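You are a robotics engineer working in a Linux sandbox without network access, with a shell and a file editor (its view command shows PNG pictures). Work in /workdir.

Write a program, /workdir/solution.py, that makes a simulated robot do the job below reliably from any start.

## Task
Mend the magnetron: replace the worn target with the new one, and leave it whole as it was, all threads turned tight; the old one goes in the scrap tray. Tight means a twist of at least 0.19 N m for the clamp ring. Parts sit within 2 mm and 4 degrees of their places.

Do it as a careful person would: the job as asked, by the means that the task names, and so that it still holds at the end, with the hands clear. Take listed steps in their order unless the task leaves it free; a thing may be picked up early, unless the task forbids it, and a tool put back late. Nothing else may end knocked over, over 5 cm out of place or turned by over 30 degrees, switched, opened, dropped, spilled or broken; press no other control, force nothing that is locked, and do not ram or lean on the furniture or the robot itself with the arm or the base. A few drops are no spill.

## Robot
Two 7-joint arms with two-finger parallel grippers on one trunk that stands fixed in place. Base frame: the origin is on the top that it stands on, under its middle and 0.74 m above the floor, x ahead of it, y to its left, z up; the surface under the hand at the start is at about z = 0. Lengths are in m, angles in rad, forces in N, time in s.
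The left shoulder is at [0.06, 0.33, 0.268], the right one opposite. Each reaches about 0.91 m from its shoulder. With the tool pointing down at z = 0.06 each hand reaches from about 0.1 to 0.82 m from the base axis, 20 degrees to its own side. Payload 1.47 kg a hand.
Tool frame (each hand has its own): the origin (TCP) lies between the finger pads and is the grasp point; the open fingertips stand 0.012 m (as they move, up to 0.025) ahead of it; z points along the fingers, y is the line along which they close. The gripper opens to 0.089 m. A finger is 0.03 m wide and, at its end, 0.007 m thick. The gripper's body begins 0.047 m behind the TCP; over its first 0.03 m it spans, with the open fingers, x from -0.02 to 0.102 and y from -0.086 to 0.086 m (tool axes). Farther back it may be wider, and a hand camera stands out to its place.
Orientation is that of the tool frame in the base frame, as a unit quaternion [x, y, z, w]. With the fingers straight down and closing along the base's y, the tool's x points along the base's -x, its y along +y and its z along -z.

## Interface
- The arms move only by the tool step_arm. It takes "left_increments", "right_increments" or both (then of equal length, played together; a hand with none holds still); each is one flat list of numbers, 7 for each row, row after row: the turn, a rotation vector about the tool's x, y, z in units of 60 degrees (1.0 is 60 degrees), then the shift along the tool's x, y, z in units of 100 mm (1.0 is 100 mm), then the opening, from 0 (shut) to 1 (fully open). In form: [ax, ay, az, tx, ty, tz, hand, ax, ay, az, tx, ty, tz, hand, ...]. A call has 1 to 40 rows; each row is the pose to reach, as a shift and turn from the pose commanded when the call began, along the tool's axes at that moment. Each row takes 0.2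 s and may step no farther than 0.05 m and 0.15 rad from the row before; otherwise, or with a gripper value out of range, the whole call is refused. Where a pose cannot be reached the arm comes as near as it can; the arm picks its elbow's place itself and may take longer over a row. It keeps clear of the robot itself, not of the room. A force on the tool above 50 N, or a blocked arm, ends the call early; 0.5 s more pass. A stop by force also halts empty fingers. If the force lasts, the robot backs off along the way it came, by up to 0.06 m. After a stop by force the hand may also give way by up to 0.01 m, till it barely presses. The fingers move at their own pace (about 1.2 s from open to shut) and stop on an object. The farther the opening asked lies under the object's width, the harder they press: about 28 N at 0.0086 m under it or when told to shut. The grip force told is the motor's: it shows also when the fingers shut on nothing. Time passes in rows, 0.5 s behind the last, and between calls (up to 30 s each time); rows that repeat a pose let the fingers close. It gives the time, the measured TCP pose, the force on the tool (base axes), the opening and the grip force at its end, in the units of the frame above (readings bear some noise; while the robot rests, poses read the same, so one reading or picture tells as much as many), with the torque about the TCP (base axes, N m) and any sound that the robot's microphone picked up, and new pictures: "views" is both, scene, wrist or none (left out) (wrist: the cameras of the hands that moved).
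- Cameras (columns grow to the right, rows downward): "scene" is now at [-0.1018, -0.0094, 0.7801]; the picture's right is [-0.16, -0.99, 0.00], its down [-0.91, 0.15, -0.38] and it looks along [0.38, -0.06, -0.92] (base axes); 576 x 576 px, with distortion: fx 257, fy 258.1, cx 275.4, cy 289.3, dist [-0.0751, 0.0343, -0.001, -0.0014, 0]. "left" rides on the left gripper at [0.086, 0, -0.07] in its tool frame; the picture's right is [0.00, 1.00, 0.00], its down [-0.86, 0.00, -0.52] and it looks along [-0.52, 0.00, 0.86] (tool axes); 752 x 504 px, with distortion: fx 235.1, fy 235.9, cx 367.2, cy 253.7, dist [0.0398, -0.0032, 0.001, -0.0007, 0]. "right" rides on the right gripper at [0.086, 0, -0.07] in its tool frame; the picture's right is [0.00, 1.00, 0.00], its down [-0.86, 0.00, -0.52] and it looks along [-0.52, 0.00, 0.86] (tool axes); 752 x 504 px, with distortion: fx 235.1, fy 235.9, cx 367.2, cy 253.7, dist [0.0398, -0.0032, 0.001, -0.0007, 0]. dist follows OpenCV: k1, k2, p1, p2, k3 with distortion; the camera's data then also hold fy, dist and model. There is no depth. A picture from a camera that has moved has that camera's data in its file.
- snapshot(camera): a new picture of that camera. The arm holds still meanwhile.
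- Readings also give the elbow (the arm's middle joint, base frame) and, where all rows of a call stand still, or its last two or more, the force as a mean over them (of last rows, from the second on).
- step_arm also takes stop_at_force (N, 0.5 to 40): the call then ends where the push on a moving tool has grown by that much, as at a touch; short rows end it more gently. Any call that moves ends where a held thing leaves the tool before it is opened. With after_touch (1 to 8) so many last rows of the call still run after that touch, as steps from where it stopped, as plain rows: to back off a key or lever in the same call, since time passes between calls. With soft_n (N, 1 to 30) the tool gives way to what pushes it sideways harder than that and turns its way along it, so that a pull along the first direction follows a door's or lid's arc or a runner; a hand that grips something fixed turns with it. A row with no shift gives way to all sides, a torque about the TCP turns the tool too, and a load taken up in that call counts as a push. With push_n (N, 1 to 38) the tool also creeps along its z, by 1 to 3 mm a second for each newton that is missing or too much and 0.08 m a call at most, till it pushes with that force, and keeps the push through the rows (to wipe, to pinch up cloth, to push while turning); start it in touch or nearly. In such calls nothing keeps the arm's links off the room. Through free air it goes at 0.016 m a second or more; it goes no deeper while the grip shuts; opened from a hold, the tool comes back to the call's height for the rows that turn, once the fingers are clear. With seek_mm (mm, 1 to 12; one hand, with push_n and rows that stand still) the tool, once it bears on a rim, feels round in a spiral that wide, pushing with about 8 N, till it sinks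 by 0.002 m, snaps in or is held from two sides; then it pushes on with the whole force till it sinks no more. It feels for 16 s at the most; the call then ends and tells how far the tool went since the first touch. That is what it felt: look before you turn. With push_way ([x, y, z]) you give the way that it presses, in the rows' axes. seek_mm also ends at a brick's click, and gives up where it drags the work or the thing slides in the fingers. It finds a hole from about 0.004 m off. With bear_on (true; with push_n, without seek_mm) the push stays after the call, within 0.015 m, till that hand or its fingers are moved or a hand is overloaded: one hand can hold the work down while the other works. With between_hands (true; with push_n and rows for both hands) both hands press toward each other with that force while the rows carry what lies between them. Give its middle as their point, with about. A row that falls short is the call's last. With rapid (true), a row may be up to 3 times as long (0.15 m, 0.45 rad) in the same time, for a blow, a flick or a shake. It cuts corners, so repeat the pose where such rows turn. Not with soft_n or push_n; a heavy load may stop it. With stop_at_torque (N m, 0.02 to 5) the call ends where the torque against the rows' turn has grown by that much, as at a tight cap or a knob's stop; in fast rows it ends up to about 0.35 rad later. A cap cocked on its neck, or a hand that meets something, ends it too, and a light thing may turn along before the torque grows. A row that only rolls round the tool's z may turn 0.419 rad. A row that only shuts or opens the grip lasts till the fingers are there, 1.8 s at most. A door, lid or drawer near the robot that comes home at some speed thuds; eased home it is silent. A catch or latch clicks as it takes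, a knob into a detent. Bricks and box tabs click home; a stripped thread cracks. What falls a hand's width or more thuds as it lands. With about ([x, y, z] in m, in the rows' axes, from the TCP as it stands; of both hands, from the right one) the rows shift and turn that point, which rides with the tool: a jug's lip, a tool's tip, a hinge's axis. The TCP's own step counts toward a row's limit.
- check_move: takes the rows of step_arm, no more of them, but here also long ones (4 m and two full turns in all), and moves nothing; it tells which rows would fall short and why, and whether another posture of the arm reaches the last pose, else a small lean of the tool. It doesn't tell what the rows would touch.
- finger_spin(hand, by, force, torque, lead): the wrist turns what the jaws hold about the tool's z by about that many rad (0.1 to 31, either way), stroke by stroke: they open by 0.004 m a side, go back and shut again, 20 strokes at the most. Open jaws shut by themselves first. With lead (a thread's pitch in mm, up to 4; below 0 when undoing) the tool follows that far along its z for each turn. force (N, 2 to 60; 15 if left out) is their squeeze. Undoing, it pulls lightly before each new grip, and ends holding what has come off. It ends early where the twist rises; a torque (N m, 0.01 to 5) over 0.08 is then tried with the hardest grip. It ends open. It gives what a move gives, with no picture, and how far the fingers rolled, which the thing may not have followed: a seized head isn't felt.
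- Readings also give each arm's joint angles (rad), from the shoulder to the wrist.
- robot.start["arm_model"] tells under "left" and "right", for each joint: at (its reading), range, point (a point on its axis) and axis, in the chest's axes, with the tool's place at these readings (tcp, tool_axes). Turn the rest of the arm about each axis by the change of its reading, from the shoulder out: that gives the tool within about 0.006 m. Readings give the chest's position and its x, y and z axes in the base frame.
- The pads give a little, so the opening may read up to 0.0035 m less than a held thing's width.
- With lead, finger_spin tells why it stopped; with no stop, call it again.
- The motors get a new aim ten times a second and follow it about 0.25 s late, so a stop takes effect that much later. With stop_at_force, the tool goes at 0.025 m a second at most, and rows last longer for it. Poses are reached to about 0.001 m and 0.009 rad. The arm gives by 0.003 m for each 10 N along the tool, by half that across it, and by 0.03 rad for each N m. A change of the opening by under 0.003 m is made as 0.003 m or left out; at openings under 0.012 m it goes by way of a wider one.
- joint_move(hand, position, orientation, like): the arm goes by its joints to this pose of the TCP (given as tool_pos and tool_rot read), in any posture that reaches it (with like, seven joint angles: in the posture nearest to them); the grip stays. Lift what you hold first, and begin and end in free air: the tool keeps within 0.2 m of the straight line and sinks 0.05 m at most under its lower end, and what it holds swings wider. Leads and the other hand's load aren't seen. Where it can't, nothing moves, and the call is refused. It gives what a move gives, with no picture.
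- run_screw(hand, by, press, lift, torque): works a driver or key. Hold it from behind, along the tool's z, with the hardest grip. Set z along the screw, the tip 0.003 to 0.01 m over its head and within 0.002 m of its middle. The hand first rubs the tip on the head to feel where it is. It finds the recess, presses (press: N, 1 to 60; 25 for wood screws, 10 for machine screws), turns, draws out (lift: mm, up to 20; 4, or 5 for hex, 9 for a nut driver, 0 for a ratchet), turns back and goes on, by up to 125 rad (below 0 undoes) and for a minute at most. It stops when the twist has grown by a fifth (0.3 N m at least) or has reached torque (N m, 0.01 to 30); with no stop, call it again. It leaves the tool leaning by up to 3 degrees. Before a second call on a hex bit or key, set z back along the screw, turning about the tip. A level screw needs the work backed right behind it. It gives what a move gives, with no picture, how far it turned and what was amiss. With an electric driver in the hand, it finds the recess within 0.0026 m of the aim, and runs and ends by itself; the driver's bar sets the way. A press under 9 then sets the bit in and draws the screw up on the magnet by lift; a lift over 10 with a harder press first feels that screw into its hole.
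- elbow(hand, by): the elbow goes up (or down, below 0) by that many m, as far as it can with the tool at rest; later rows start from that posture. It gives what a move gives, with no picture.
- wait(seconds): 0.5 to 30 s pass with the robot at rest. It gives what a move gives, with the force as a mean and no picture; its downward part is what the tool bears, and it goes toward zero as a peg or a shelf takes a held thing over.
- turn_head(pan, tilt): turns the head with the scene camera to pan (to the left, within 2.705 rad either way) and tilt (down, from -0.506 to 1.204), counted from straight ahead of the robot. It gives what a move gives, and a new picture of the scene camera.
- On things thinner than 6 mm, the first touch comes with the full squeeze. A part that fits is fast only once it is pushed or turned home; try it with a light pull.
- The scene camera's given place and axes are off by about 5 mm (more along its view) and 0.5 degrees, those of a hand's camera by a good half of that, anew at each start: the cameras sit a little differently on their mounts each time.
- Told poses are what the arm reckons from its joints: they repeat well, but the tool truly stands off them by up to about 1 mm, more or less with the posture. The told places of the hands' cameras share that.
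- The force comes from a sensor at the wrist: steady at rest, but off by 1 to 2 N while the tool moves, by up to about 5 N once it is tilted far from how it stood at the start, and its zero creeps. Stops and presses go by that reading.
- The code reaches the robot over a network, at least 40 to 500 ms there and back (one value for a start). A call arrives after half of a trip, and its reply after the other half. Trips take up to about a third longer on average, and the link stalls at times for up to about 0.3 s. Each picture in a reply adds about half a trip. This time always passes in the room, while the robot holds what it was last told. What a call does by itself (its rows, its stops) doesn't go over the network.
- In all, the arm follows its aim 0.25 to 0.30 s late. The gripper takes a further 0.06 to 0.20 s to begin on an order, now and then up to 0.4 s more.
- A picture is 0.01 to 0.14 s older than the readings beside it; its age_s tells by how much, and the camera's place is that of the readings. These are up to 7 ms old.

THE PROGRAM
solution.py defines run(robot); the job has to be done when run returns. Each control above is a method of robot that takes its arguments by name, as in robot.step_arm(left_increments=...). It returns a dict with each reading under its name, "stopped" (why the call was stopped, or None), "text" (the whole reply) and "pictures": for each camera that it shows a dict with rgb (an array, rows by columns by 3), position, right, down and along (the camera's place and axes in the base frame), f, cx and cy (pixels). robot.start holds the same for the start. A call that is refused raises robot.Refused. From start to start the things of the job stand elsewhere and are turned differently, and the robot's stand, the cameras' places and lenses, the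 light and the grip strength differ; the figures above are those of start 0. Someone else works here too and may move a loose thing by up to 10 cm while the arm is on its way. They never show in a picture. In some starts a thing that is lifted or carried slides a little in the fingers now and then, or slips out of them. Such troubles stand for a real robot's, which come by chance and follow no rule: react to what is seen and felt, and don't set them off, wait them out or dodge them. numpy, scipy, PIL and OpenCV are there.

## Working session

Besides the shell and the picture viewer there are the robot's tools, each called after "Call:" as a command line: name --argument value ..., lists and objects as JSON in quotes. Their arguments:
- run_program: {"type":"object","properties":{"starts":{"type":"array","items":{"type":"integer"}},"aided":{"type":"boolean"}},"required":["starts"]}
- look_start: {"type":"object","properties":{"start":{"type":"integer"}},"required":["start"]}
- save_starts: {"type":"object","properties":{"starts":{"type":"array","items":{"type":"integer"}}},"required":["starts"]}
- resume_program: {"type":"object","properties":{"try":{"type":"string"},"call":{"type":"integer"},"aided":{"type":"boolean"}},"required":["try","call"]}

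Start 0 reads:
clock: 0.0
left_tool_pos: [0.319, 0.0264, 0.4056]
left_tool_rot: [0.002, 1.0, -0.002, 0.0]
left_force: [-0.1, 0.0, 0.0]
left_torque: [-0.01, -0.01, 0.0]
left_opening: 0.0887
left_gripper_force: 0.0
left_joint angles: [0.688, -0.239, 0.147, 1.778, 0.037, 1.597, -2.314]
left_elbow: [0.04, 0.3359, 0.565]
right_tool_pos: [0.3635, -0.2867, 0.331]
right_tool_rot: [0.0, 1.0, 0.0, 0.0]
right_force: [-0.1, -0.1, 0.1]
right_torque: [0.01, -0.01, 0.0]
right_opening: 0.0887
right_gripper_force: 0.1
right_joint angles: [1.229, -0.871, -0.684, 2.241, -0.506, 1.634, -2.433]
right_elbow: [0.025, -0.5281, 0.4881]
chest position: [-0.0001, -0.0, 0.2679]
chest axes: [[1.0, 0.0004, 0.0], [-0.0004, 1.0, 0.0], [0.0, 0.0, 1.0]]
head pan, tilt: [-0.159, 1.178]
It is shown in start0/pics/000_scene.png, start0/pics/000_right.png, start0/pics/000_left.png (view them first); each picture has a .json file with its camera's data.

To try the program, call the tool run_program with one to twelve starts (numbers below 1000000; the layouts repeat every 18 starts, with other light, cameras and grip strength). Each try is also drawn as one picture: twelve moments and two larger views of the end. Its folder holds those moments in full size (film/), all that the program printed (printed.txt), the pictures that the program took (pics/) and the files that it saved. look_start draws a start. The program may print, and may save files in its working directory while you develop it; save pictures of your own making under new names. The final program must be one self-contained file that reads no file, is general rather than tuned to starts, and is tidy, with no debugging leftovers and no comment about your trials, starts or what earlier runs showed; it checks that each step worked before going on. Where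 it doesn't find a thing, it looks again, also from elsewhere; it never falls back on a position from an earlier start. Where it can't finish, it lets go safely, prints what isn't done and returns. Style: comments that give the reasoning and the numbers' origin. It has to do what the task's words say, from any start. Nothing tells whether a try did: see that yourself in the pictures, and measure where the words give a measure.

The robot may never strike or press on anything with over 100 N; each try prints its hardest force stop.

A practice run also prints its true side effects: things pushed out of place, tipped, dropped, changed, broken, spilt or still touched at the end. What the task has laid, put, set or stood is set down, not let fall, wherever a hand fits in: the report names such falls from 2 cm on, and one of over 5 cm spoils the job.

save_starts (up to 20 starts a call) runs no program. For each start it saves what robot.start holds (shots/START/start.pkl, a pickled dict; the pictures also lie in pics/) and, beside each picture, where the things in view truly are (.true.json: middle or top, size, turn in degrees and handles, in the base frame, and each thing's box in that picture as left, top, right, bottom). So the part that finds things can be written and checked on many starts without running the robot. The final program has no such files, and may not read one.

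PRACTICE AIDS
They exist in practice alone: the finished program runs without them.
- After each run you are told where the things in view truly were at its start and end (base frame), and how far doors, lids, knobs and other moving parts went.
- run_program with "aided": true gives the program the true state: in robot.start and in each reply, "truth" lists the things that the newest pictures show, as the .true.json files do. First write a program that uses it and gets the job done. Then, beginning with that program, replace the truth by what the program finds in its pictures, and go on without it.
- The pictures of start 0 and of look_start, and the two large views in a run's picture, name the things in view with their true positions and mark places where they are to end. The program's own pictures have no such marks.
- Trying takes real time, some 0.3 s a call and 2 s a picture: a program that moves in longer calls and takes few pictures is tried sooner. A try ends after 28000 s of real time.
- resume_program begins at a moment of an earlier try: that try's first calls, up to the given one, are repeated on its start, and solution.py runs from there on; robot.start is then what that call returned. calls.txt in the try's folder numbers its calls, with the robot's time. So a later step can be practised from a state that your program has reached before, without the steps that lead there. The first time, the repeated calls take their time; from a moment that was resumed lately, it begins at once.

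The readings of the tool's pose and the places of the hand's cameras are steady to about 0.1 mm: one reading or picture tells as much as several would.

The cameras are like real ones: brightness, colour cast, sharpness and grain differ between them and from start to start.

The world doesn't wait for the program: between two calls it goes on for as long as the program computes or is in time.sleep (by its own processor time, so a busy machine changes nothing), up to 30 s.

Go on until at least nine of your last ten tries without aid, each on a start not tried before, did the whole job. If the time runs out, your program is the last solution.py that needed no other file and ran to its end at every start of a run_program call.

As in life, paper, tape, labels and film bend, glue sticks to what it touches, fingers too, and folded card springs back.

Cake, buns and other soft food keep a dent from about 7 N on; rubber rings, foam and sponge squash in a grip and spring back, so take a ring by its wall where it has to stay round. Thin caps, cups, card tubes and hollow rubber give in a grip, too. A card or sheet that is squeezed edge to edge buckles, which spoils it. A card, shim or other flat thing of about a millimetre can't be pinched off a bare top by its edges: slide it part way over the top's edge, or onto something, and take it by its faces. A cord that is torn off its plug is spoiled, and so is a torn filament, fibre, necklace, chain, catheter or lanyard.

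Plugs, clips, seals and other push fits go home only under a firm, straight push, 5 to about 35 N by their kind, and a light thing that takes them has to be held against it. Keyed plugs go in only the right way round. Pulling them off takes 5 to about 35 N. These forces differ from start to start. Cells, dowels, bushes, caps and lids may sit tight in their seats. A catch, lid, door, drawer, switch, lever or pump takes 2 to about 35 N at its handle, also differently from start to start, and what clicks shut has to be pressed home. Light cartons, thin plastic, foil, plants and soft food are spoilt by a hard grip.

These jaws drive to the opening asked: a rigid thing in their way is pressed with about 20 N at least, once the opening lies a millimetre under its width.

```bash
cd /workdir; ls -laR . | head -50; cat start0/pics/*.json; nproc; python3 -c "import cv2, numpy, scipy; print(cv2.__version__, numpy.__version__, scipy.__version__)"
```

```text
.:
total 16
drwxr-xr-x  4 agent agent 4096 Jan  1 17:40 .
drwxr-xr-x 22 root  root  4096 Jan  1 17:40 ..
drwxr-xr-x  2 agent agent 4096 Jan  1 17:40 pics
drwxr-xr-x  3 agent agent 4096 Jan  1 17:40 start0

./pics:
total 8
drwxr-xr-x 2 agent agent 4096 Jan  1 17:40 .
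drwxr-xr-x 4 agent agent 4096 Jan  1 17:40 ..

./start0:
total 12
drwxr-xr-x 3 agent agent 4096 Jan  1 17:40 .
drwxr-xr-x 4 agent agent 4096 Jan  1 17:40 ..
drwxr-xr-x 2 agent agent 4096 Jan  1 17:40 pics

./start0/pics:
total 1236
drwxr-xr-x 2 agent agent   4096 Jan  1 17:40 .
drwxr-xr-x 3 agent agent   4096 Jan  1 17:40 ..
-rw-r--r-- 1 agent agent    272 Jan  1  1970 000_left.json
-rw-r--r-- 1 agent agent 419371 Jan  1  1970 000_left.png
-rw-r--r-- 1 agent agent    274 Jan  1  1970 000_right.json
-rw-r--r-- 1 agent agent 419523 Jan  1  1970 000_right.png
-rw-r--r-- 1 agent agent    279 Jan  1  1970 000_scene.json
-rw-r--r-- 1 agent agent 399345 Jan  1  1970 000_scene.png
{"position": [0.231, 0.0254, 0.4749], "right": [0.004, 1.0, -0.0028], "down": [0.8558, -0.0019, 0.5173], "along": [0.5172, -0.0044, -0.8558], "f": 235.1, "cx": 367.2, "cy": 253.7, "fy": 235.9, "dist": [0.0398, -0.0032, 0.001, -0.0007, 0], "model": "radial", "age_s": 0.04}{"position": [0.2777, -0.2858, 0.4001], "right": [-0.0006, 1.0, 0.0007], "down": [0.8557, 0.0001, 0.5174], "along": [0.5174, 0.0009, -0.8557], "f": 235.1, "cx": 367.2, "cy": 253.7, "fy": 235.9, "dist": [0.0398, -0.0032, 0.001, -0.0007, 0], "model": "radial", "age_s": 0.032}{"position": [-0.1018, -0.0094, 0.7801], "right": [-0.1584, -0.9874, 0.0], "down": [-0.912, 0.1463, -0.3831], "along": [0.3783, -0.0607, -0.9237], "f": 257.0, "cx": 275.4, "cy": 289.3, "fy": 258.1, "dist": [-0.0751, 0.0343, -0.001, -0.0014, 0], "model": "radial", "age_s": 0.052}2
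4.12.0 2.3.5 1.16.1
```

View /workdir/start0/pics/000_scene.png

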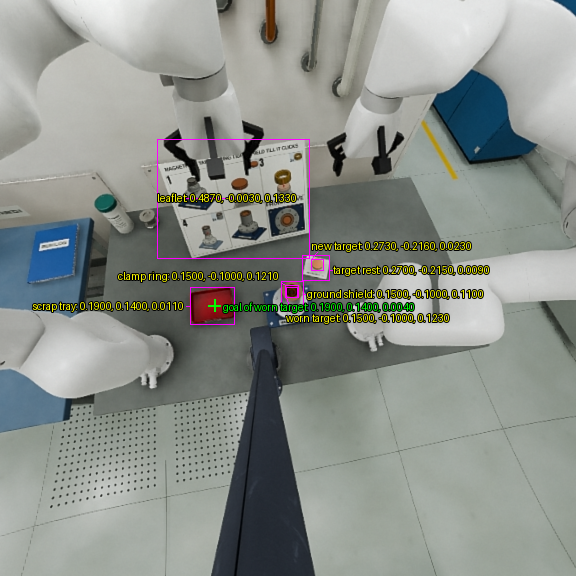

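View /workdir/start0/pics/000_right.png

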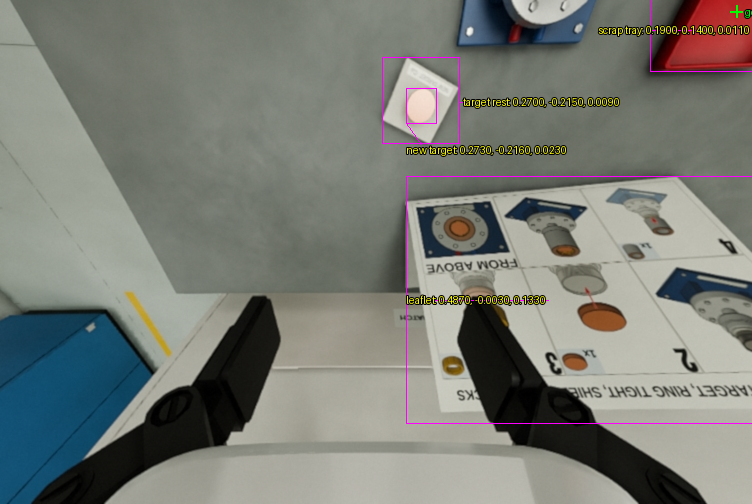

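View /workdir/start0/pics/000_left.png

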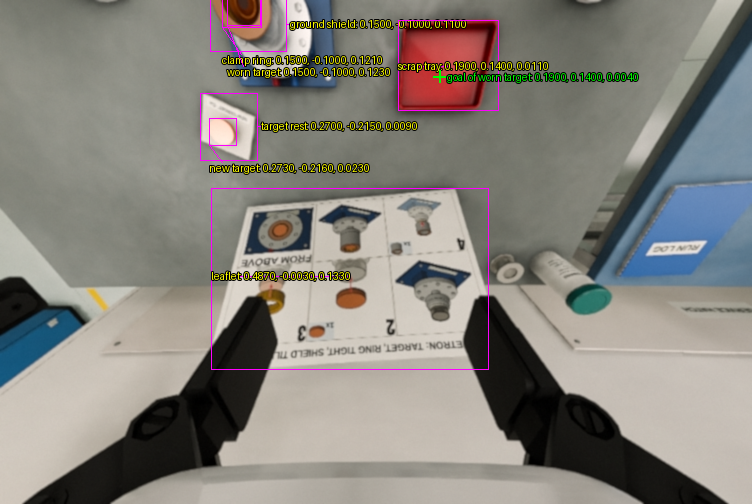

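Call:
save_starts --starts '[0,1,2,3,4,5,6,7,8,9,10,11,12,13,14,15,16,17]'

```text
shots/0: start.pkl, pics/000_scene.true.json, pics/000_right.true.json, pics/000_left.true.json
shots/1: start.pkl, pics/000_scene.true.json, pics/000_right.true.json, pics/000_left.true.json
shots/2: start.pkl, pics/000_scene.true.json, pics/000_right.true.json, pics/000_left.true.json
shots/3: start.pkl, pics/000_scene.true.json, pics/000_right.true.json, pics/000_left.true.json
shots/4: start.pkl, pics/000_scene.true.json, pics/000_right.true.json, pics/000_left.true.json
shots/5: start.pkl, pics/000_scene.true.json, pics/000_right.true.json, pics/000_left.true.json
shots/6: start.pkl, pics/000_scene.true.json, pics/000_right.true.json, pics/000_left.true.json
shots/7: start.pkl, pics/000_scene.true.json, pics/000_right.true.json, pics/000_left.true.json
shots/8: start.pkl, pics/000_scene.true.json, pics/000_right.true.json, pics/000_left.true.json
shots/9: start.pkl, pics/000_scene.true.json, pics/000_right.true.json, pics/000_left.true.json
shots/10: start.pkl, pics/000_scene.true.json, pics/000_right.true.json, pics/000_left.true.json
shots/11: start.pkl, pics/000_scene.true.json, pics/000_right.true.json, pics/000_left.true.json
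shots/12: start.pkl, pics/000_scene.true.json, pics/000_right.true.json, pics/000_left.true.json
shots/13: start.pkl, pics/000_scene.true.json, pics/000_right.true.json, pics/000_left.true.json
shots/14: start.pkl, pics/000_scene.true.json, pics/000_right.true.json, pics/000_left.true.json
shots/15: start.pkl, pics/000_scene.true.json, pics/000_right.true.json, pics/000_left.true.json
shots/16: start.pkl, pics/000_scene.true.json, pics/000_right.true.json, pics/000_left.true.json
shots/17: start.pkl, pics/000_scene.true.json, pics/000_right.true.json, pics/000_left.true.json
```

```bash
cd /workdir; ls shots/0 shots/0/pics; cat shots/0/pics/000_scene.true.json; echo; python3 -c "
import pickle
d=pickle.load(open('shots/0/start.pkl','rb'))
for k,v in d.items():
    if k=='pictures':
        for c,p in v.items(): print(c,{a:(b if a!='rgb' else b.shape) for a,b in p.items()})
    else: print(k,repr(v))
"
```

```text
shots/0:
pics
start.pkl

shots/0/pics:
000_left.json
000_left.png
000_left.true.json
000_right.json
000_right.png
000_right.true.json
000_scene.json
000_scene.png
000_scene.true.json
{"time_s": 0.0, "things": [{"name": "new target", "centre": [0.273, -0.216, 0.023], "size": [0.038, 0.038, 0.01], "yaw": -113.0, "tilt": 0, "foot_top_z": [0.018, 0.028], "box": [311, 259, 323, 270]}, {"name": "clamp ring", "centre": [0.15, -0.1, 0.121], "size": [0.049, 0.049, 0.018], "yaw": -90.0, "tilt": 0, "foot_top_z": [0.112, 0.13], "box": [285, 285, 298, 297]}, {"name": "ground shield", "centre": [0.15, -0.1, 0.11], "size": [0.058, 0.058, 0.05], "yaw": -90.0, "tilt": 0, "foot_top_z": [0.085, 0.135], "box": [281, 281, 303, 307]}, {"name": "worn target", "centre": [0.15, -0.1, 0.123], "size": [0.038, 0.038, 0.01], "yaw": -90.0, "tilt": 0, "foot_top_z": [0.118, 0.128], "box": [286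, 287, 297, 297]}, {"name": "scrap", "top": [0.19, 0.14, 0.004], "size": [0.124, 0.094], "yaw": -90.0}, {"name": "target rest", "centre": [0.27, -0.215, 0.009], "size": [0.08, 0.074, 0.018], "yaw": -113.0, "tilt": 0, "foot_top_z": [0.0, 0.018], "box": [302, 255, 329, 280]}, {"name": "leaflet", "centre": [0.487, -0.003, 0.133], "size": [0.42, 0.193, 0.265], "yaw": -85.0, "tilt": 0, "foot_top_z": [0.0, 0.265], "box": [157, 139, 309, 258]}, {"name": "scrap tray", "centre": [0.19, 0.14, 0.011], "size": [0.13, 0.1, 0.022], "yaw": -90.0, "tilt": 0, "foot_top_z": [0.0, 0.022], "box": [190, 287, 234, 324]}]}
stopped None
text 'clock: 0.0\nleft_tool_pos: [0.319, 0.0264, 0.4056]\nleft_tool_rot: [0.002, 1.0, -0.002, 0.0]\nleft_force: [-0.1, 0.0, 0.0]\nleft_torque: [-0.01, -0.01, 0.0]\nleft_opening: 0.0887\nleft_gripper_force: 0.0\nleft_joint angles: [0.688, -0.239, 0.147, 1.778, 0.037, 1.597, -2.314]\nleft_elbow: [0.04, 0.3359, 0.565]\nright_tool_pos: [0.3635, -0.2867, 0.331]\nright_tool_rot: [0.0, 1.0, 0.0, 0.0]\nright_force: [-0.1, -0.1, 0.1]\nright_torque: [0.01, -0.01, 0.0]\nright_opening: 0.0887\nright_gripper_force: 0.1\nright_joint angles: [1.229, -0.871, -0.684, 2.241, -0.506, 1.634, -2.433]\nright_elbow: [0.025, -0.5281, 0.4881]\nchest position: [-0.0001, -0.0, 0.2679]\nchest axes: [[1.0, 0.0004, 0.0], [-0.0004, 1.0, 0.0], [0.0, 0.0, 1.0]]\nhead pan, tilt: [-0.159, 1.178]'
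clock 0.0
left_tool_pos [0.319, 0.0264, 0.4056]
left_tool_rot [0.002, 1.0, -0.002, 0.0]
left_force [-0.1, 0.0, 0.0]
left_torque [-0.01, -0.01, 0.0]
left_opening 0.0887
left_gripper_force 0.0
left_joint angles [0.688, -0.239, 0.147, 1.778, 0.037, 1.597, -2.314]
left_elbow [0.04, 0.3359, 0.565]
right_tool_pos [0.3635, -0.2867, 0.331]
right_tool_rot [0.0, 1.0, 0.0, 0.0]
right_force [-0.1, -0.1, 0.1]
right_torque [0.01, -0.01, 0.0]
right_opening 0.0887
right_gripper_force 0.1
right_joint angles [1.229, -0.871, -0.684, 2.241, -0.506, 1.634, -2.433]
right_elbow [0.025, -0.5281, 0.4881]
chest position [-0.0001, -0.0, 0.2679]
chest axes [[1.0, 0.0004, 0.0], [-0.0004, 1.0, 0.0], [0.0, 0.0, 1.0]]
head pan, tilt [-0.159, 1.178]
scene {'position': array([-0.1018, -0.0094,  0.7801]), 'right': array([-0.1584, -0.9874,  0.    ]), 'down': array([-0.912 ,  0.1463, -0.3831]), 'along': array([ 0.3783, -0.0607, -0.9237]), 'f': 257.0, 'cx': 275.4, 'cy': 289.3, 'fy': 258.1, 'dist': array([-0.0751,  0.0343, -0.001 , -0.0014,  0.    ]), 'model': 'radial', 'age_s': 0.052, 'rgb': (576, 576, 3)}
right {'position': array([ 0.2777, -0.2858,  0.4001]), 'right': array([-6.e-04,  1.e+00,  7.e-04]), 'down': array([8.557e-01, 1.000e-04, 5.174e-01]), 'along': array([ 0.5174,  0.0009, -0.8557]), 'f': 235.1, 'cx': 367.2, 'cy': 253.7, 'fy': 235.9, 'dist': array([ 0.0398, -0.0032,  0.001 , -0.0007,  0.    ]), 'model': 'radial', 'age_s': 0.032, 'rgb': (504, 752, 3)}
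left {'position': array([0.231 , 0.0254, 0.4749]), 'right': array([ 0.004 ,  1.    , -0.0028]), 'down': array([ 0.8558, -0.0019,  0.5173]), 'along': array([ 0.5172, -0.0044, -0.8558]), 'f': 235.1, 'cx': 367.2, 'cy': 253.7, 'fy': 235.9, 'dist': array([ 0.0398, -0.0032,  0.001 , -0.0007,  0.    ]), 'model': 'radial', 'age_s': 0.04, 'rgb': (504, 752, 3)}
arm_model {'left': {'at': [0.68731, -0.23876, 0.14678, 1.77797, 0.03665, 1.59767, -2.31518], 'range': [[-3.05433, 3.05433], [-2.02458, 2.05949], [-3.05433, 3.05433], [-0.05236, 3.15905], [-3.05433, 3.05433], [-1.65806, 3.10669], [-3.05433, 3.05433]], 'point': [[0.06, 0.33, 0.0], [0.06, 0.33, 0.0], [0.0064, 0.374, 0.2847], [0.0406, 0.336, 0.297], [0.2679, 0.083, 0.3844], [0.2679, 0.083, 0.3844], [0.3191, 0.0266, 0.2876]], 'axis': [[0.0, 0.0, -1.0], [0.6344, 0.773, 0.0], [0.1829, -0.1501, -0.9716], [0.7374, 0.6745, 0.0346], [-0.6739, 0.7383, -0.0291], [0.7386, 0.6741, -0.002], [0.0, 0.003, 1.0]], 'slides': [False, False, False, False, False, False, False], 'tcp': [0.3191, 0.0261, 0.1378], 'tool_axes': [[-1.0, 0.0046, -0.0001], [0.0046, 1.0, -0.003], [0.0, -0.003, -1.0]]}, 'right': {'at': [1.22784, -0.87074, -0.68434, 2.24118, -0.50562, 1.63415, -2.43351], 'range': [[-3.05433, 3.05433], [-2.02458, 2.05949], [-3.05433, 3.05433], [-0.05236, 3.15905], [-3.05433, 3.05433], [-1.65806, 3.10669], [-3.05433, 3.05433]], 'point': [[0.06, -0.33, 0.0], [0.06, -0.33, 0.0], [-0.0153, -0.541, 0.1888], [0.0247, -0.5275, 0.2199], [0.3054, -0.3365, 0.3095], [0.3054, -0.3365, 0.3095], [0.3632, -0.287, 0.2126]], 'axis': [[0.0, 0.0, 1.0], [-0.9418, 0.3363, 0.0], [-0.2572, -0.7202, 0.6443], [-0.5928, 0.6441, 0.4835], [0.7578, 0.6493, 0.0641], [-0.6506, 0.7594, 0.0001], [0.0005, 0.0006, -1.0]], 'slides': [False, False, False, False, False, False, False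], 'tcp': [0.3633, -0.2869, 0.0628], 'tool_axes': [[-1.0, -0.0004, -0.0005], [-0.0004, 1.0, 0.0006], [0.0005, 0.0006, -1.0]]}}
```

```bash
cd /workdir; python3 -c "
import json,pickle
for s in range(18):
    T={}
    for c in ['scene','left','right']:
        for t in json.load(open(f'shots/{s}/pics/000_{c}.true.json'))['things']: T[t['name']]=t
    d=pickle.load(open(f'shots/{s}/start.pkl','rb'))
    print('==',s,d['left_tool_pos'],d['right_tool_pos'],d['head pan, tilt'],d['chest position'])
    for n,t in sorted(T.items()): print('   ',n,t.get('centre',t.get('top')),t['size'],t['yaw'],t.get('foot_top_z'), [k for k in t if k not in ('name','centre','top','size','yaw','foot_top_z','box','tilt')])
"
python3 -c "
from PIL import Image
W=Image.new('RGB',(576*3,576*3))
for k in range(2):
  for i in range(9):
    W.paste(Image.open(f'shots/{k*9+i}/pics/000_scene.png'),((i%3)*576,(i//3)*576))
  W.save(f'/tmp/m{k}.png')
"
```

```text
== 0 [0.319, 0.0264, 0.4056] [0.3635, -0.2867, 0.331] [-0.159, 1.178] [-0.0001, -0.0, 0.2679]
    clamp ring [0.15, -0.1, 0.121] [0.049, 0.049, 0.018] -90.0 [0.112, 0.13] []
    ground shield [0.15, -0.1, 0.11] [0.058, 0.058, 0.05] -90.0 [0.085, 0.135] []
    leaflet [0.487, -0.003, 0.133] [0.42, 0.193, 0.265] -85.0 [0.0, 0.265] []
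    new target [0.273, -0.216, 0.023] [0.038, 0.038, 0.01] -113.0 [0.018, 0.028] []
    scrap [0.19, 0.14, 0.004] [0.124, 0.094] -90.0 None []
    scrap tray [0.19, 0.14, 0.011] [0.13, 0.1, 0.022] -90.0 [0.0, 0.022] []
    target rest [0.27, -0.215, 0.009] [0.08, 0.074, 0.018] -113.0 [0.0, 0.018] []
    worn target [0.15, -0.1, 0.123] [0.038, 0.038, 0.01] -90.0 [0.118, 0.128] []
== 1 [0.3371, 0.5032, 0.3934] [0.4633, 0.0148, 0.365] [0.696, 1.154] [0.0001, 0.0, 0.2681]
    clamp ring [0.15, 0.2, 0.121] [0.049, 0.049, 0.018] -90.0 [0.112, 0.13] []
    ground shield [0.15, 0.2, 0.11] [0.058, 0.058, 0.05] -90.0 [0.085, 0.135] []
    leaflet [0.435, 0.263, 0.133] [0.42, 0.193, 0.265] -77.0 [0.0, 0.265] []
    new target [0.126, 0.045, 0.023] [0.038, 0.038, 0.01] -64.0 [0.018, 0.028] []
    scrap [0.19, 0.44, 0.004] [0.124, 0.094] -90.0 None []
    scrap tray [0.19, 0.44, 0.011] [0.13, 0.1, 0.022] -90.0 [0.0, 0.022] []
    worn target [0.15, 0.2, 0.123] [0.038, 0.038, 0.01] -90.0 [0.118, 0.128] []
== 2 [0.3861, -0.0615, 0.3387] [0.3648, -0.3893, 0.3388] [-0.316, 1.171] [-0.0001, -0.0001, 0.2679]
    clamp ring [0.15, -0.2, 0.121] [0.049, 0.049, 0.018] -90.0 [0.112, 0.13] []
    ground shield [0.15, -0.2, 0.11] [0.058, 0.058, 0.05] -90.0 [0.085, 0.135] []
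    leaflet [0.476, -0.313, 0.133] [0.42, 0.193, 0.265] -98.0 [0.0, 0.265] []
    new target [0.219, -0.363, 0.023] [0.038, 0.038, 0.01] -56.0 [0.018, 0.028] []
    scrap [0.19, 0.04, 0.004] [0.124, 0.094] -90.0 None []
    scrap tray [0.19, 0.04, 0.011] [0.13, 0.1, 0.022] -90.0 [0.0, 0.022] []
    target rest [0.216, -0.365, 0.009] [0.08, 0.074, 0.018] -56.0 [0.0, 0.018] []
    worn target [0.15, -0.2, 0.123] [0.038, 0.038, 0.01] -90.0 [0.118, 0.128] []
== 3 [0.3742, 0.4346, 0.3957] [0.3904, 0.0315, 0.3361] [0.583, 1.124] [-0.0, -0.0001, 0.268]
    clamp ring [0.15, 0.2, 0.121] [0.049, 0.049, 0.018] -90.0 [0.112, 0.13] []
    ground shield [0.15, 0.2, 0.11] [0.058, 0.058, 0.05] -90.0 [0.085, 0.135] []
    leaflet [0.443, 0.252, 0.133] [0.42, 0.193, 0.265] -97.0 [0.0, 0.265] []
    new target [0.21, 0.013, 0.023] [0.038, 0.038, 0.01] -79.0 [0.018, 0.028] []
    scrap [0.19, 0.44, 0.004] [0.124, 0.094] -90.0 None []
    scrap tray [0.19, 0.44, 0.011] [0.13, 0.1, 0.022] -90.0 [0.0, 0.022] []
    target rest [0.207, 0.012, 0.009] [0.08, 0.074, 0.018] -79.0 [0.0, 0.018] []
    worn target [0.15, 0.2, 0.123] [0.038, 0.038, 0.01] -90.0 [0.118, 0.128] []
== 4 [0.4442, 0.4673, 0.3548] [0.3918, 0.0137, 0.3949] [0.571, 1.08] [-0.0001, 0.0002, 0.2679]
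    clamp ring [0.15, 0.2, 0.121] [0.049, 0.049, 0.018] -90.0 [0.112, 0.13] []
    ground shield [0.15, 0.2, 0.11] [0.058, 0.058, 0.05] -90.0 [0.085, 0.135] []
    leaflet [0.44, 0.212, 0.133] [0.42, 0.193, 0.265] -75.0 [0.0, 0.265] []
    new target [0.137, -0.037, 0.023] [0.038, 0.038, 0.01] -70.0 [0.018, 0.028] []
    scrap [0.19, 0.44, 0.004] [0.124, 0.094] -90.0 None []
    scrap tray [0.19, 0.44, 0.011] [0.13, 0.1, 0.022] -90.0 [0.0, 0.022] []
    swab tub [0.548, 0.738, 0.069] [0.064, 0.064, 0.138] -93.0 [0.0, 0.138] []
    vacuum fitting [0.552, 0.644, 0.02] [0.055, 0.055, 0.04] -93.0 [0.0, 0.04] []
    worn target [0.15, 0.2, 0.123] [0.038, 0.038, 0.01] -90.0 [0.118, 0.128] []
== 5 [0.1859, 0.7102, 0.3892] [0.4627, 0.0168, 0.3116] [0.567, 1.133] [0.0001, -0.0, 0.2679]
    clamp ring [0.15, 0.2, 0.121] [0.049, 0.049, 0.018] -90.0 [0.112, 0.13] []
    ground shield [0.15, 0.2, 0.11] [0.058, 0.058, 0.05] -90.0 [0.085, 0.135] []
    leaflet [0.439, 0.276, 0.133] [0.42, 0.193, 0.265] -76.0 [0.0, 0.265] []
    new target [0.212, -0.032, 0.023] [0.038, 0.038, 0.01] -84.0 [0.018, 0.028] []
    scrap [0.19, 0.44, 0.004] [0.124, 0.094] -90.0 None []
    target rest [0.209, -0.032, 0.009] [0.08, 0.074, 0.018] -84.0 [0.0, 0.018] []
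    worn target [0.15, 0.2, 0.123] [0.038, 0.038, 0.01] -90.0 [0.118, 0.128] []
== 6 [0.4128, 0.4936, 0.311] [0.3891, 0.0435, 0.3244] [0.407, 1.201] [-0.0, 0.0002, 0.2679]
    clamp ring [0.15, 0.2, 0.121] [0.049, 0.049, 0.018] -90.0 [0.112, 0.13] []
    ground shield [0.15, 0.2, 0.11] [0.058, 0.058, 0.05] -90.0 [0.085, 0.135] []
    leaflet [0.413, 0.255, 0.133] [0.42, 0.193, 0.265] -79.0 [0.0, 0.265] []
    new target [0.198, -0.059, 0.023] [0.038, 0.038, 0.01] -103.0 [0.018, 0.028] []
    scrap tray [0.19, 0.44, 0.011] [0.13, 0.1, 0.022] -90.0 [0.0, 0.022] []
    swab tub [0.548, 0.738, 0.069] [0.064, 0.064, 0.138] -93.0 [0.0, 0.138] []
    target rest [0.195, -0.058, 0.009] [0.08, 0.074, 0.018] -103.0 [0.0, 0.018] []
    vacuum fitting [0.552, 0.644, 0.02] [0.055, 0.055, 0.04] -93.0 [0.0, 0.04] []
    worn target [0.15, 0.2, 0.123] [0.038, 0.038, 0.01] -90.0 [0.118, 0.128] []
== 7 [0.3578, 0.5316, 0.385] [0.3177, 0.0442, 0.3887] [0.541, 1.126] [0.0001, 0.0001, 0.2681]
    clamp ring [0.15, 0.2, 0.121] [0.049, 0.049, 0.018] -90.0 [0.112, 0.13] []
    ground shield [0.15, 0.2, 0.11] [0.058, 0.058, 0.05] -90.0 [0.085, 0.135] []
    leaflet [0.439, 0.278, 0.133] [0.42, 0.193, 0.265] -100.0 [0.0, 0.265] []
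    new target [0.2, 0.036, 0.023] [0.038, 0.038, 0.01] -78.0 [0.018, 0.028] []
    scrap [0.19, 0.44, 0.004] [0.124, 0.094] -90.0 None []
    scrap tray [0.19, 0.44, 0.011] [0.13, 0.1, 0.022] -90.0 [0.0, 0.022] []
    swab tub [0.548, 0.738, 0.069] [0.064, 0.064, 0.138] -93.0 [0.0, 0.138] []
    target rest [0.198, 0.035, 0.009] [0.08, 0.074, 0.018] -78.0 [0.0, 0.018] []
    vacuum fitting [0.552, 0.644, 0.02] [0.055, 0.055, 0.04] -93.0 [0.0, 0.04] []
    worn target [0.15, 0.2, 0.123] [0.038, 0.038, 0.01] -90.0 [0.118, 0.128] []
== 8 [0.3918, -0.0113, 0.4082] [0.3251, -0.4245, 0.367] [-0.346, 1.127] [-0.0001, -0.0001, 0.268]
    clamp ring [0.15, -0.2, 0.121] [0.049, 0.049, 0.018] -90.0 [0.112, 0.13] []
    ground shield [0.15, -0.2, 0.11] [0.058, 0.058, 0.05] -90.0 [0.085, 0.135] []
    leaflet [0.467, -0.304, 0.133] [0.42, 0.193, 0.265] -98.0 [0.0, 0.265] []
    new target [0.236, -0.433, 0.023] [0.038, 0.038, 0.01] -70.0 [0.018, 0.028] []
    scrap [0.19, 0.04, 0.004] [0.124, 0.094] -90.0 None []
    target rest [0.234, -0.434, 0.009] [0.08, 0.074, 0.018] -70.0 [0.0, 0.018] []
    worn target [0.15, -0.2, 0.123] [0.038, 0.038, 0.01] -90.0 [0.118, 0.128] []
== 9 [0.3864, 0.5242, 0.3833] [0.3895, 0.0363, 0.3161] [0.579, 1.126] [0.0001, 0.0002, 0.268]
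    clamp ring [0.15, 0.2, 0.121] [0.049, 0.049, 0.018] -90.0 [0.112, 0.13] []
    ground shield [0.15, 0.2, 0.11] [0.058, 0.058, 0.05] -90.0 [0.085, 0.135] []
    leaflet [0.406, 0.26, 0.133] [0.42, 0.193, 0.265] -101.0 [0.0, 0.265] []
    new target [0.184, 0.054, 0.023] [0.038, 0.038, 0.01] -75.0 [0.018, 0.028] []
    scrap [0.19, 0.44, 0.004] [0.124, 0.094] -90.0 None []
    scrap tray [0.19, 0.44, 0.011] [0.13, 0.1, 0.022] -90.0 [0.0, 0.022] []
    swab tub [0.548, 0.738, 0.069] [0.064, 0.064, 0.138] -93.0 [0.0, 0.138] []
    target rest [0.181, 0.053, 0.009] [0.08, 0.074, 0.018] -75.0 [0.0, 0.018] []
    vacuum fitting [0.552, 0.644, 0.02] [0.055, 0.055, 0.04] -93.0 [0.0, 0.04] []
    worn target [0.15, 0.2, 0.123] [0.038, 0.038, 0.01] -90.0 [0.118, 0.128] []
== 10 [0.3623, 0.149, 0.3678] [0.355, -0.1645, 0.3799] [0.065, 1.169] [-0.0001, -0.0, 0.2681]
    clamp ring [0.15, 0.0, 0.121] [0.049, 0.049, 0.018] -90.0 [0.112, 0.13] []
    ground shield [0.15, 0.0, 0.11] [0.058, 0.058, 0.05] -90.0 [0.085, 0.135] []
    leaflet [0.492, -0.119, 0.133] [0.42, 0.193, 0.265] -91.0 [0.0, 0.265] []
    new target [0.097, -0.216, 0.023] [0.038, 0.038, 0.01] -122.0 [0.018, 0.028] []
    scrap [0.19, 0.24, 0.004] [0.124, 0.094] -90.0 None []
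    scrap tray [0.19, 0.24, 0.011] [0.13, 0.1, 0.022] -90.0 [0.0, 0.022] []
    worn target [0.15, 0.0, 0.123] [0.038, 0.038, 0.01] -90.0 [0.118, 0.128] []
== 11 [0.3395, 0.4677, 0.339] [0.3172, 0.0448, 0.4154] [0.565, 1.159] [-0.0002, -0.0001, 0.268]
    clamp ring [0.15, 0.2, 0.121] [0.049, 0.049, 0.018] -90.0 [0.112, 0.13] []
    ground shield [0.15, 0.2, 0.11] [0.058, 0.058, 0.05] -90.0 [0.085, 0.135] []
    leaflet [0.419, 0.253, 0.133] [0.42, 0.193, 0.265] -96.0 [0.0, 0.265] []
    new target [0.155, -0.049, 0.023] [0.038, 0.038, 0.01] -65.0 [0.018, 0.028] []
    scrap [0.19, 0.44, 0.004] [0.124, 0.094] -90.0 None []
    scrap tray [0.19, 0.44, 0.011] [0.13, 0.1, 0.022] -90.0 [0.0, 0.022] []
    swab tub [0.548, 0.738, 0.069] [0.064, 0.064, 0.138] -93.0 [0.0, 0.138] []
    vacuum fitting [0.552, 0.644, 0.02] [0.055, 0.055, 0.04] -93.0 [0.0, 0.04] []
    worn target [0.15, 0.2, 0.123] [0.038, 0.038, 0.01] -90.0 [0.118, 0.128] []
== 12 [0.3177, -0.0375, 0.4148] [0.3553, -0.3814, 0.3388] [-0.408, 1.134] [0.0, -0.0002, 0.2681]
    clamp ring [0.15, -0.2, 0.121] [0.049, 0.049, 0.018] -90.0 [0.112, 0.13] []
    ground shield [0.15, -0.2, 0.11] [0.058, 0.058, 0.05] -90.0 [0.085, 0.135] []
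    leaflet [0.467, -0.257, 0.133] [0.42, 0.193, 0.265] -100.0 [0.0, 0.265] []
    new target [0.273, -0.355, 0.023] [0.038, 0.038, 0.01] -93.0 [0.018, 0.028] []
    scrap [0.19, 0.04, 0.004] [0.124, 0.094] -90.0 None []
    scrap tray [0.19, 0.04, 0.011] [0.13, 0.1, 0.022] -90.0 [0.0, 0.022] []
    target rest [0.27, -0.355, 0.009] [0.08, 0.074, 0.018] -93.0 [0.0, 0.018] []
    worn target [0.15, -0.2, 0.123] [0.038, 0.038, 0.01] -90.0 [0.118, 0.128] []
== 13 [0.41, 0.4601, 0.3947] [0.3845, 0.0758, 0.374] [0.55, 1.143] [-0.0001, -0.0001, 0.2681]
    clamp ring [0.15, 0.2, 0.121] [0.049, 0.049, 0.018] -90.0 [0.112, 0.13] []
    ground shield [0.15, 0.2, 0.11] [0.058, 0.058, 0.05] -90.0 [0.085, 0.135] []
    leaflet [0.463, 0.3, 0.133] [0.42, 0.193, 0.265] -95.0 [0.0, 0.265] []
    new target [0.16, 0.031, 0.023] [0.038, 0.038, 0.01] -62.0 [0.018, 0.028] []
    scrap [0.19, 0.44, 0.004] [0.124, 0.094] -90.0 None []
    scrap tray [0.19, 0.44, 0.011] [0.13, 0.1, 0.022] -90.0 [0.0, 0.022] []
    swab tub [0.548, 0.738, 0.069] [0.064, 0.064, 0.138] -93.0 [0.0, 0.138] []
    target rest [0.158, 0.03, 0.009] [0.08, 0.074, 0.018] -62.0 [0.0, 0.018] []
    vacuum fitting [0.552, 0.644, 0.02] [0.055, 0.055, 0.04] -93.0 [0.0, 0.04] []
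    worn target [0.15, 0.2, 0.123] [0.038, 0.038, 0.01] -90.0 [0.118, 0.128] []
== 14 [0.4107, 0.485, 0.4004] [0.3848, 0.0699, 0.3526] [0.475, 1.201] [-0.0001, 0.0, 0.268]
    clamp ring [0.15, 0.2, 0.121] [0.049, 0.049, 0.018] -90.0 [0.112, 0.13] []
    ground shield [0.15, 0.2, 0.11] [0.058, 0.058, 0.05] -90.0 [0.085, 0.135] []
    leaflet [0.466, 0.253, 0.133] [0.42, 0.193, 0.265] -100.0 [0.0, 0.265] []
    new target [0.158, -0.039, 0.023] [0.038, 0.038, 0.01] -62.0 [0.018, 0.028] []
    scrap [0.19, 0.44, 0.004] [0.124, 0.094] -90.0 None []
    swab tub [0.548, 0.738, 0.069] [0.064, 0.064, 0.138] -93.0 [0.0, 0.138] []
    target rest [0.155, -0.041, 0.009] [0.08, 0.074, 0.018] -62.0 [0.0, 0.018] []
    vacuum fitting [0.552, 0.644, 0.02] [0.055, 0.055, 0.04] -93.0 [0.0, 0.04] []
    worn target [0.15, 0.2, 0.123] [0.038, 0.038, 0.01] -90.0 [0.118, 0.128] []
== 15 [0.3166, 0.4171, 0.3783] [0.4623, 0.0131, 0.3309] [0.473, 1.108] [-0.0, 0.0001, 0.2679]
    clamp ring [0.15, 0.2, 0.121] [0.049, 0.049, 0.018] -90.0 [0.112, 0.13] []
    ground shield [0.15, 0.2, 0.11] [0.058, 0.058, 0.05] -90.0 [0.085, 0.135] []
    leaflet [0.418, 0.315, 0.133] [0.42, 0.193, 0.265] -106.0 [0.0, 0.265] []
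    new target [0.227, 0.001, 0.023] [0.038, 0.038, 0.01] -95.0 [0.018, 0.028] []
    scrap [0.19, 0.44, 0.004] [0.124, 0.094] -90.0 None []
    scrap tray [0.19, 0.44, 0.011] [0.13, 0.1, 0.022] -90.0 [0.0, 0.022] []
    target rest [0.224, 0.002, 0.009] [0.08, 0.074, 0.018] -95.0 [0.0, 0.018] []
    worn target [0.15, 0.2, 0.123] [0.038, 0.038, 0.01] -90.0 [0.118, 0.128] []
== 16 [0.3912, -0.0067, 0.406] [0.3771, -0.4814, 0.3949] [-0.061, 1.019] [0.0001, 0.0, 0.2681]
    clamp ring [0.15, -0.1, 0.121] [0.049, 0.049, 0.018] -90.0 [0.112, 0.13] []
    ground shield [0.15, -0.1, 0.11] [0.058, 0.058, 0.05] -90.0 [0.085, 0.135] []
    leaflet [0.487, -0.231, 0.133] [0.42, 0.193, 0.265] -94.0 [0.0, 0.265] []
    new target [0.242, -0.345, 0.023] [0.038, 0.038, 0.01] -112.0 [0.018, 0.028] []
    scrap [0.19, 0.14, 0.004] [0.124, 0.094] -90.0 None []
    target rest [0.239, -0.344, 0.009] [0.08, 0.074, 0.018] -112.0 [0.0, 0.018] []
    worn target [0.15, -0.1, 0.123] [0.038, 0.038, 0.01] -90.0 [0.118, 0.128] []
== 17 [0.3329, 0.4307, 0.3894] [0.3178, 0.0412, 0.4067] [0.468, 1.173] [-0.0, -0.0001, 0.2682]
    clamp ring [0.15, 0.2, 0.121] [0.049, 0.049, 0.018] -90.0 [0.112, 0.13] []
    ground shield [0.15, 0.2, 0.11] [0.058, 0.058, 0.05] -90.0 [0.085, 0.135] []
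    leaflet [0.447, 0.226, 0.133] [0.42, 0.193, 0.265] -81.0 [0.0, 0.265] []
    new target [0.138, -0.027, 0.023] [0.038, 0.038, 0.01] -127.0 [0.018, 0.028] []
    scrap [0.19, 0.44, 0.004] [0.124, 0.094] -90.0 None []
    scrap tray [0.19, 0.44, 0.011] [0.13, 0.1, 0.022] -90.0 [0.0, 0.022] []
    target rest [0.136, -0.025, 0.009] [0.08, 0.074, 0.018] -127.0 [0.0, 0.018] []
    worn target [0.15, 0.2, 0.123] [0.038, 0.038, 0.01] -90.0 [0.118, 0.128] []
```

View /tmp/m0.png

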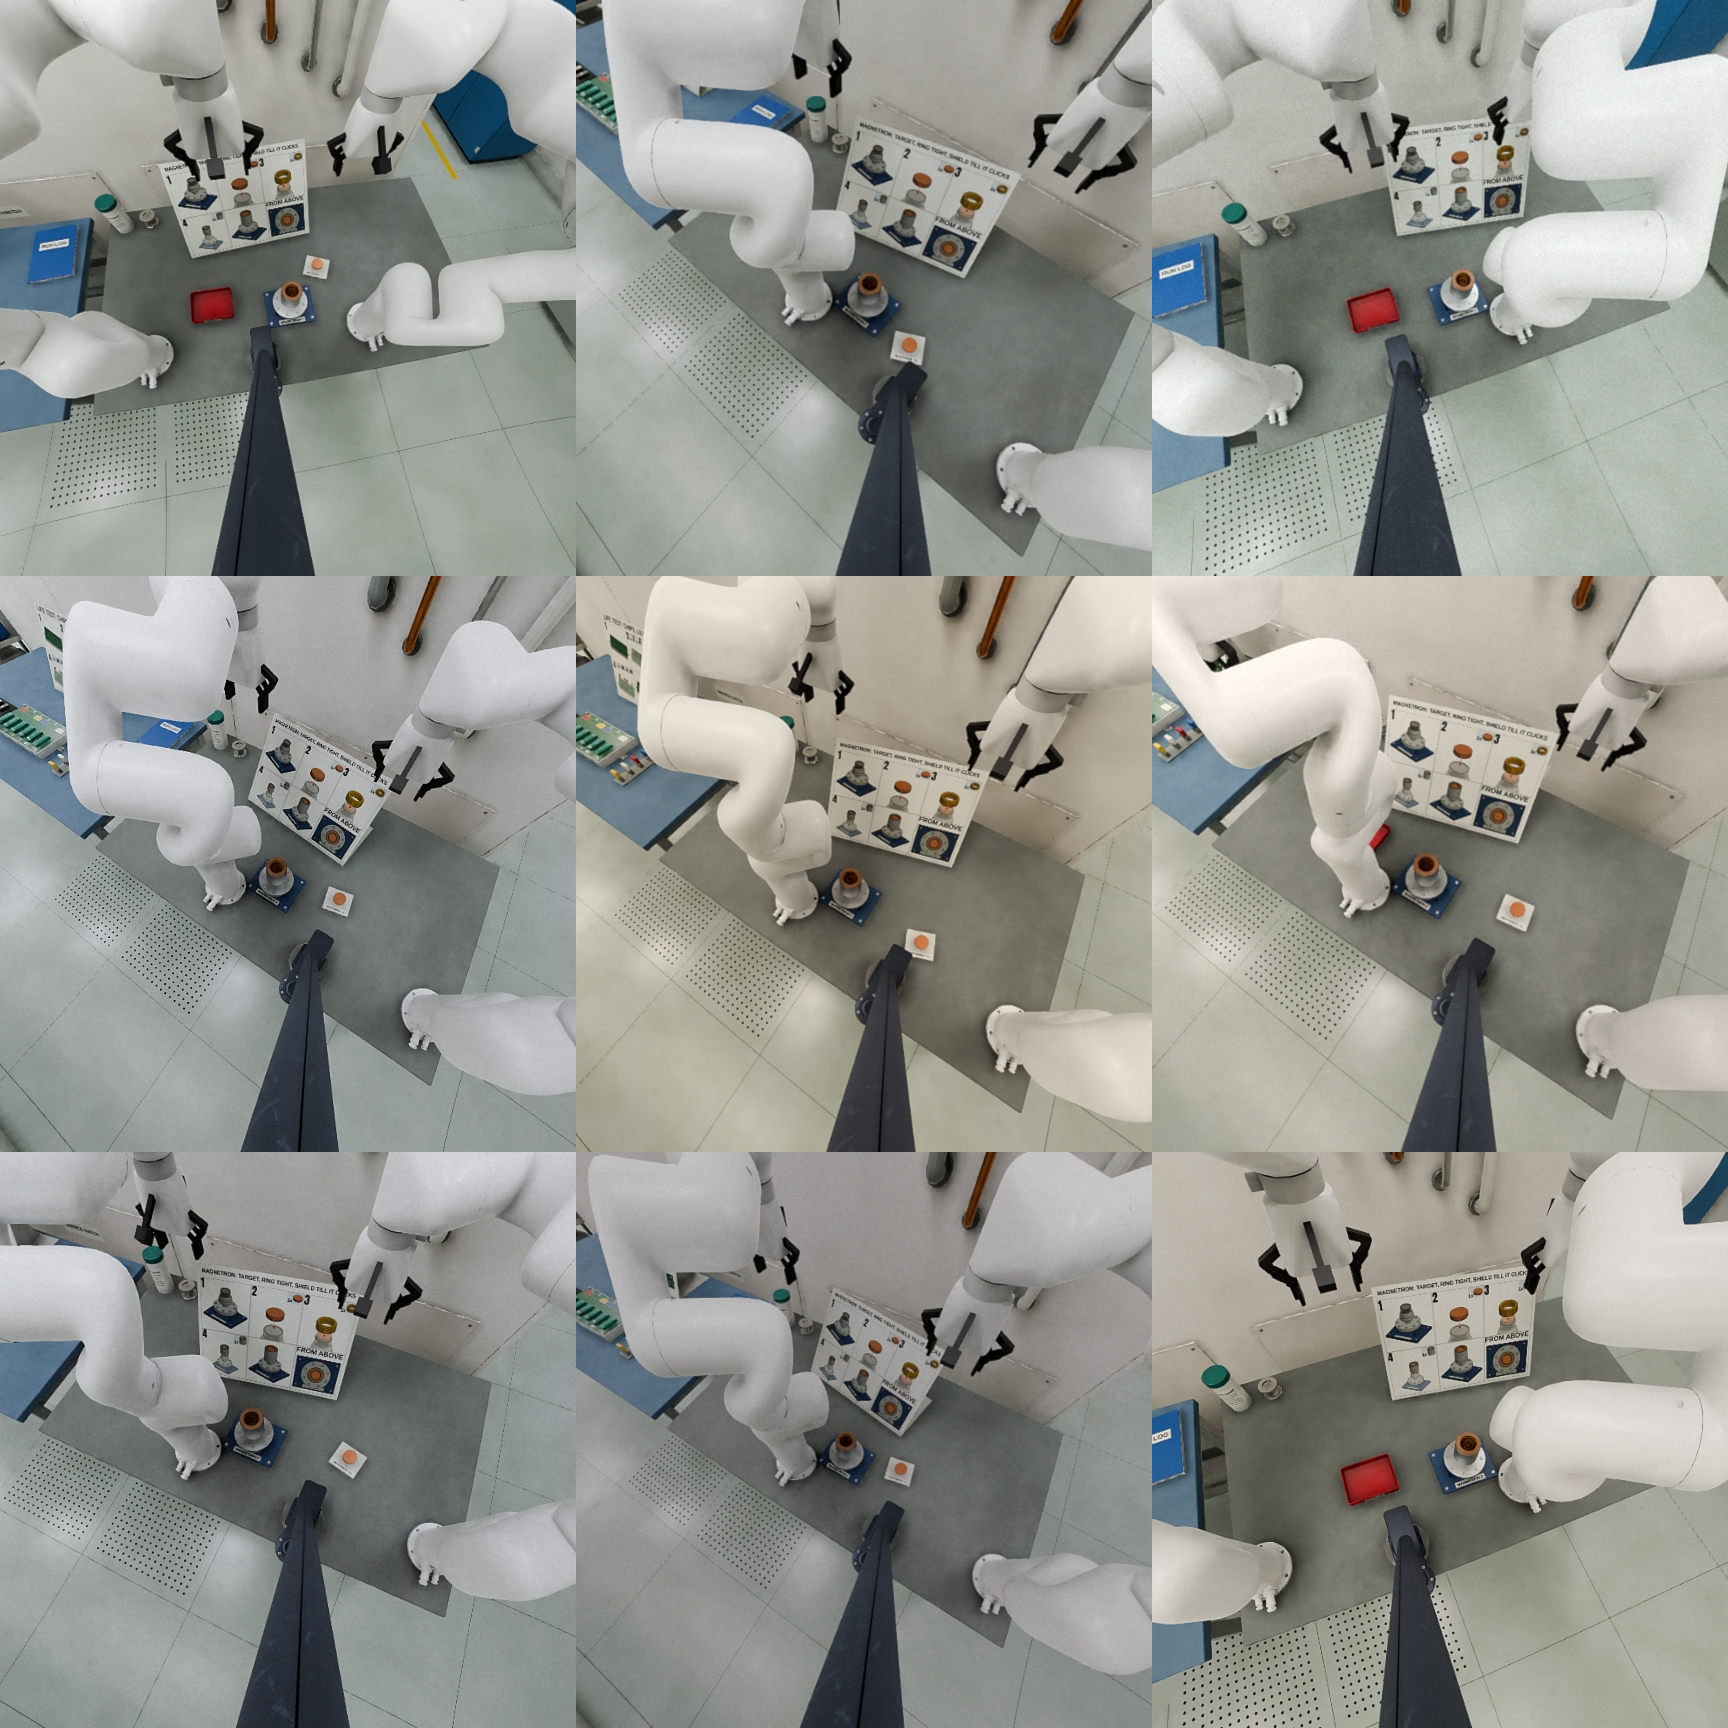

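```bash
mkdir -p /workdir/dev; cd /workdir; cat > dev/base.py <<'EOF'
import numpy as np, cv2, pickle
from scipy.spatial.transform import Rotation as Rot

def down(yaw=0.0, lean=0.0):
    """tool straight down; yaw 0: camera on the -x side. lean: fingers swing away from the camera side"""
    R = np.diag([-1.0, 1.0, -1.0])
    return Rot.from_euler('z', yaw).as_matrix() @ R @ Rot.from_euler('y', -lean).as_matrix()

class Arm:
    def __init__(s, robot, side):
        s.robot, s.side = robot, side
        s.take(robot.start); s.sync(); s.grip = min(1.0, s.opening/0.0887)
    def take(s, r):
        s.r = r
        s.p = np.array(r[s.side+'_tool_pos'], float)
        s.R = Rot.from_quat(r[s.side+'_tool_rot']).as_matrix()
        s.opening = r[s.side+'_opening']; s.F = np.array(r[s.side+'_force']); s.T=np.array(r[s.side+'_torque'])
        s.q = np.array(r[s.side+'_joint angles'])
    def sync(s):
        s.cp, s.cR = s.p.copy(), s.R.copy()
    def rows(s, poses):
        out = []
        for p, R, g in poses:
            out += list(Rot.from_matrix(s.cR.T @ R).as_rotvec()/np.radians(60)) + list(s.cR.T @ (np.array(p)-s.cp)/0.1) + [float(g)]
        return [float(v) for v in out]
    def line(s, p, R, g, step=0.04, turn=0.13, p0=None, R0=None):
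        p0 = s.cp if p0 is None else p0; R0 = s.cR if R0 is None else R0
        p = np.array(p, float)
        rv = Rot.from_matrix(R0.T @ R).as_rotvec()
        n = max(1, int(np.ceil(max(np.linalg.norm(p-p0)/step, np.linalg.norm(rv)/turn))))
        return [(p0+(p-p0)*k/n, R0 @ Rot.from_rotvec(rv*k/n).as_matrix(), g) for k in range(1, n+1)]
    def play(s, poses, **kw):
        while poses:
            part, poses = poses[:40], poses[40:]
            k = dict(kw)
            if poses: k.pop('views', None)
            r = s.robot.step_arm(**{s.side+'_increments': s.rows(part)}, **k)
            s.take(r); s.grip = part[-1][2]
            s.cp, s.cR = np.array(part[-1][0], float), part[-1][1]
            if r['stopped'] or 'push_n' in kw or 'soft_n' in kw or np.linalg.norm(s.cp-s.p) > 0.01:
                s.sync()
            if r['stopped']: break
        return r
    def move(s, p=None, R=None, g=None, step=0.04, turn=0.13, hold=0, **kw):
        p = s.cp if p is None else p; R = s.cR if R is None else R; g = s.grip if g is None else g
        L = s.line(p, R, g, step, turn)
        return s.play(L + [L[-1]]*hold, **kw)
    def show(s, tag=''):
        r = s.r
        extra = [l for l in r['text'].split('\n') if not l.startswith(('left_', 'right_', 'chest', 'head', 'clock'))]
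        print(tag, 't=%.1f' % r['clock'], s.side, 'p', s.p, 'rv', np.round(np.degrees(Rot.from_matrix(s.R @ down().T).as_rotvec()), 1), 'F', s.F, 'T', s.T, 'op', s.opening, 'gf', r[s.side+'_gripper_force'], 'q', s.q, r['stopped'], extra)

def truth(r):
    return {t['name']: t for t in r.get('truth', [])}
EOF
cat > dev/e1.py <<'EOF'
def run(robot):
    L = Arm(robot, 'left'); Rr = Arm(robot, 'right')
    print([a for a in dir(robot) if not a.startswith('_')])
    r = L.move([0.36, 0.0, 0.36], down(0, 0.4), views='wrist'); L.show('leaf')
    print(r['text'])
    for y in (0.1, 0.0, -0.1):
        L.move([0.36, y, 0.235], down(0, 0.45), views='wrist'); L.show('leaf')
    L.move([0.30, -0.05, 0.30], down(0, 0)); L.show()
    M = np.array([0.15, -0.1, 0.0])
    L.move([0.2, -0.05, 0.25], down(-np.pi/2)); L.show()
    L.move(M+[0, 0, 0.2], views='wrist'); L.show()
    L.move(M+[0, 0, 0.155], views='wrist'); L.show()
    L.move(M+[0, -0.086, 0.165], views='wrist'); L.show()
    L.move(M+[0, -0.0, 0.2]); L.show()
    L.move(M+[0, 0.08, 0.2], down(-np.pi/2, 0.5)); L.show()
    L.move(M+[0, 0.07, 0.09], views='both'); L.show()
EOF
cat dev/base.py dev/e1.py > solution.py
```

```text
(no output)
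```

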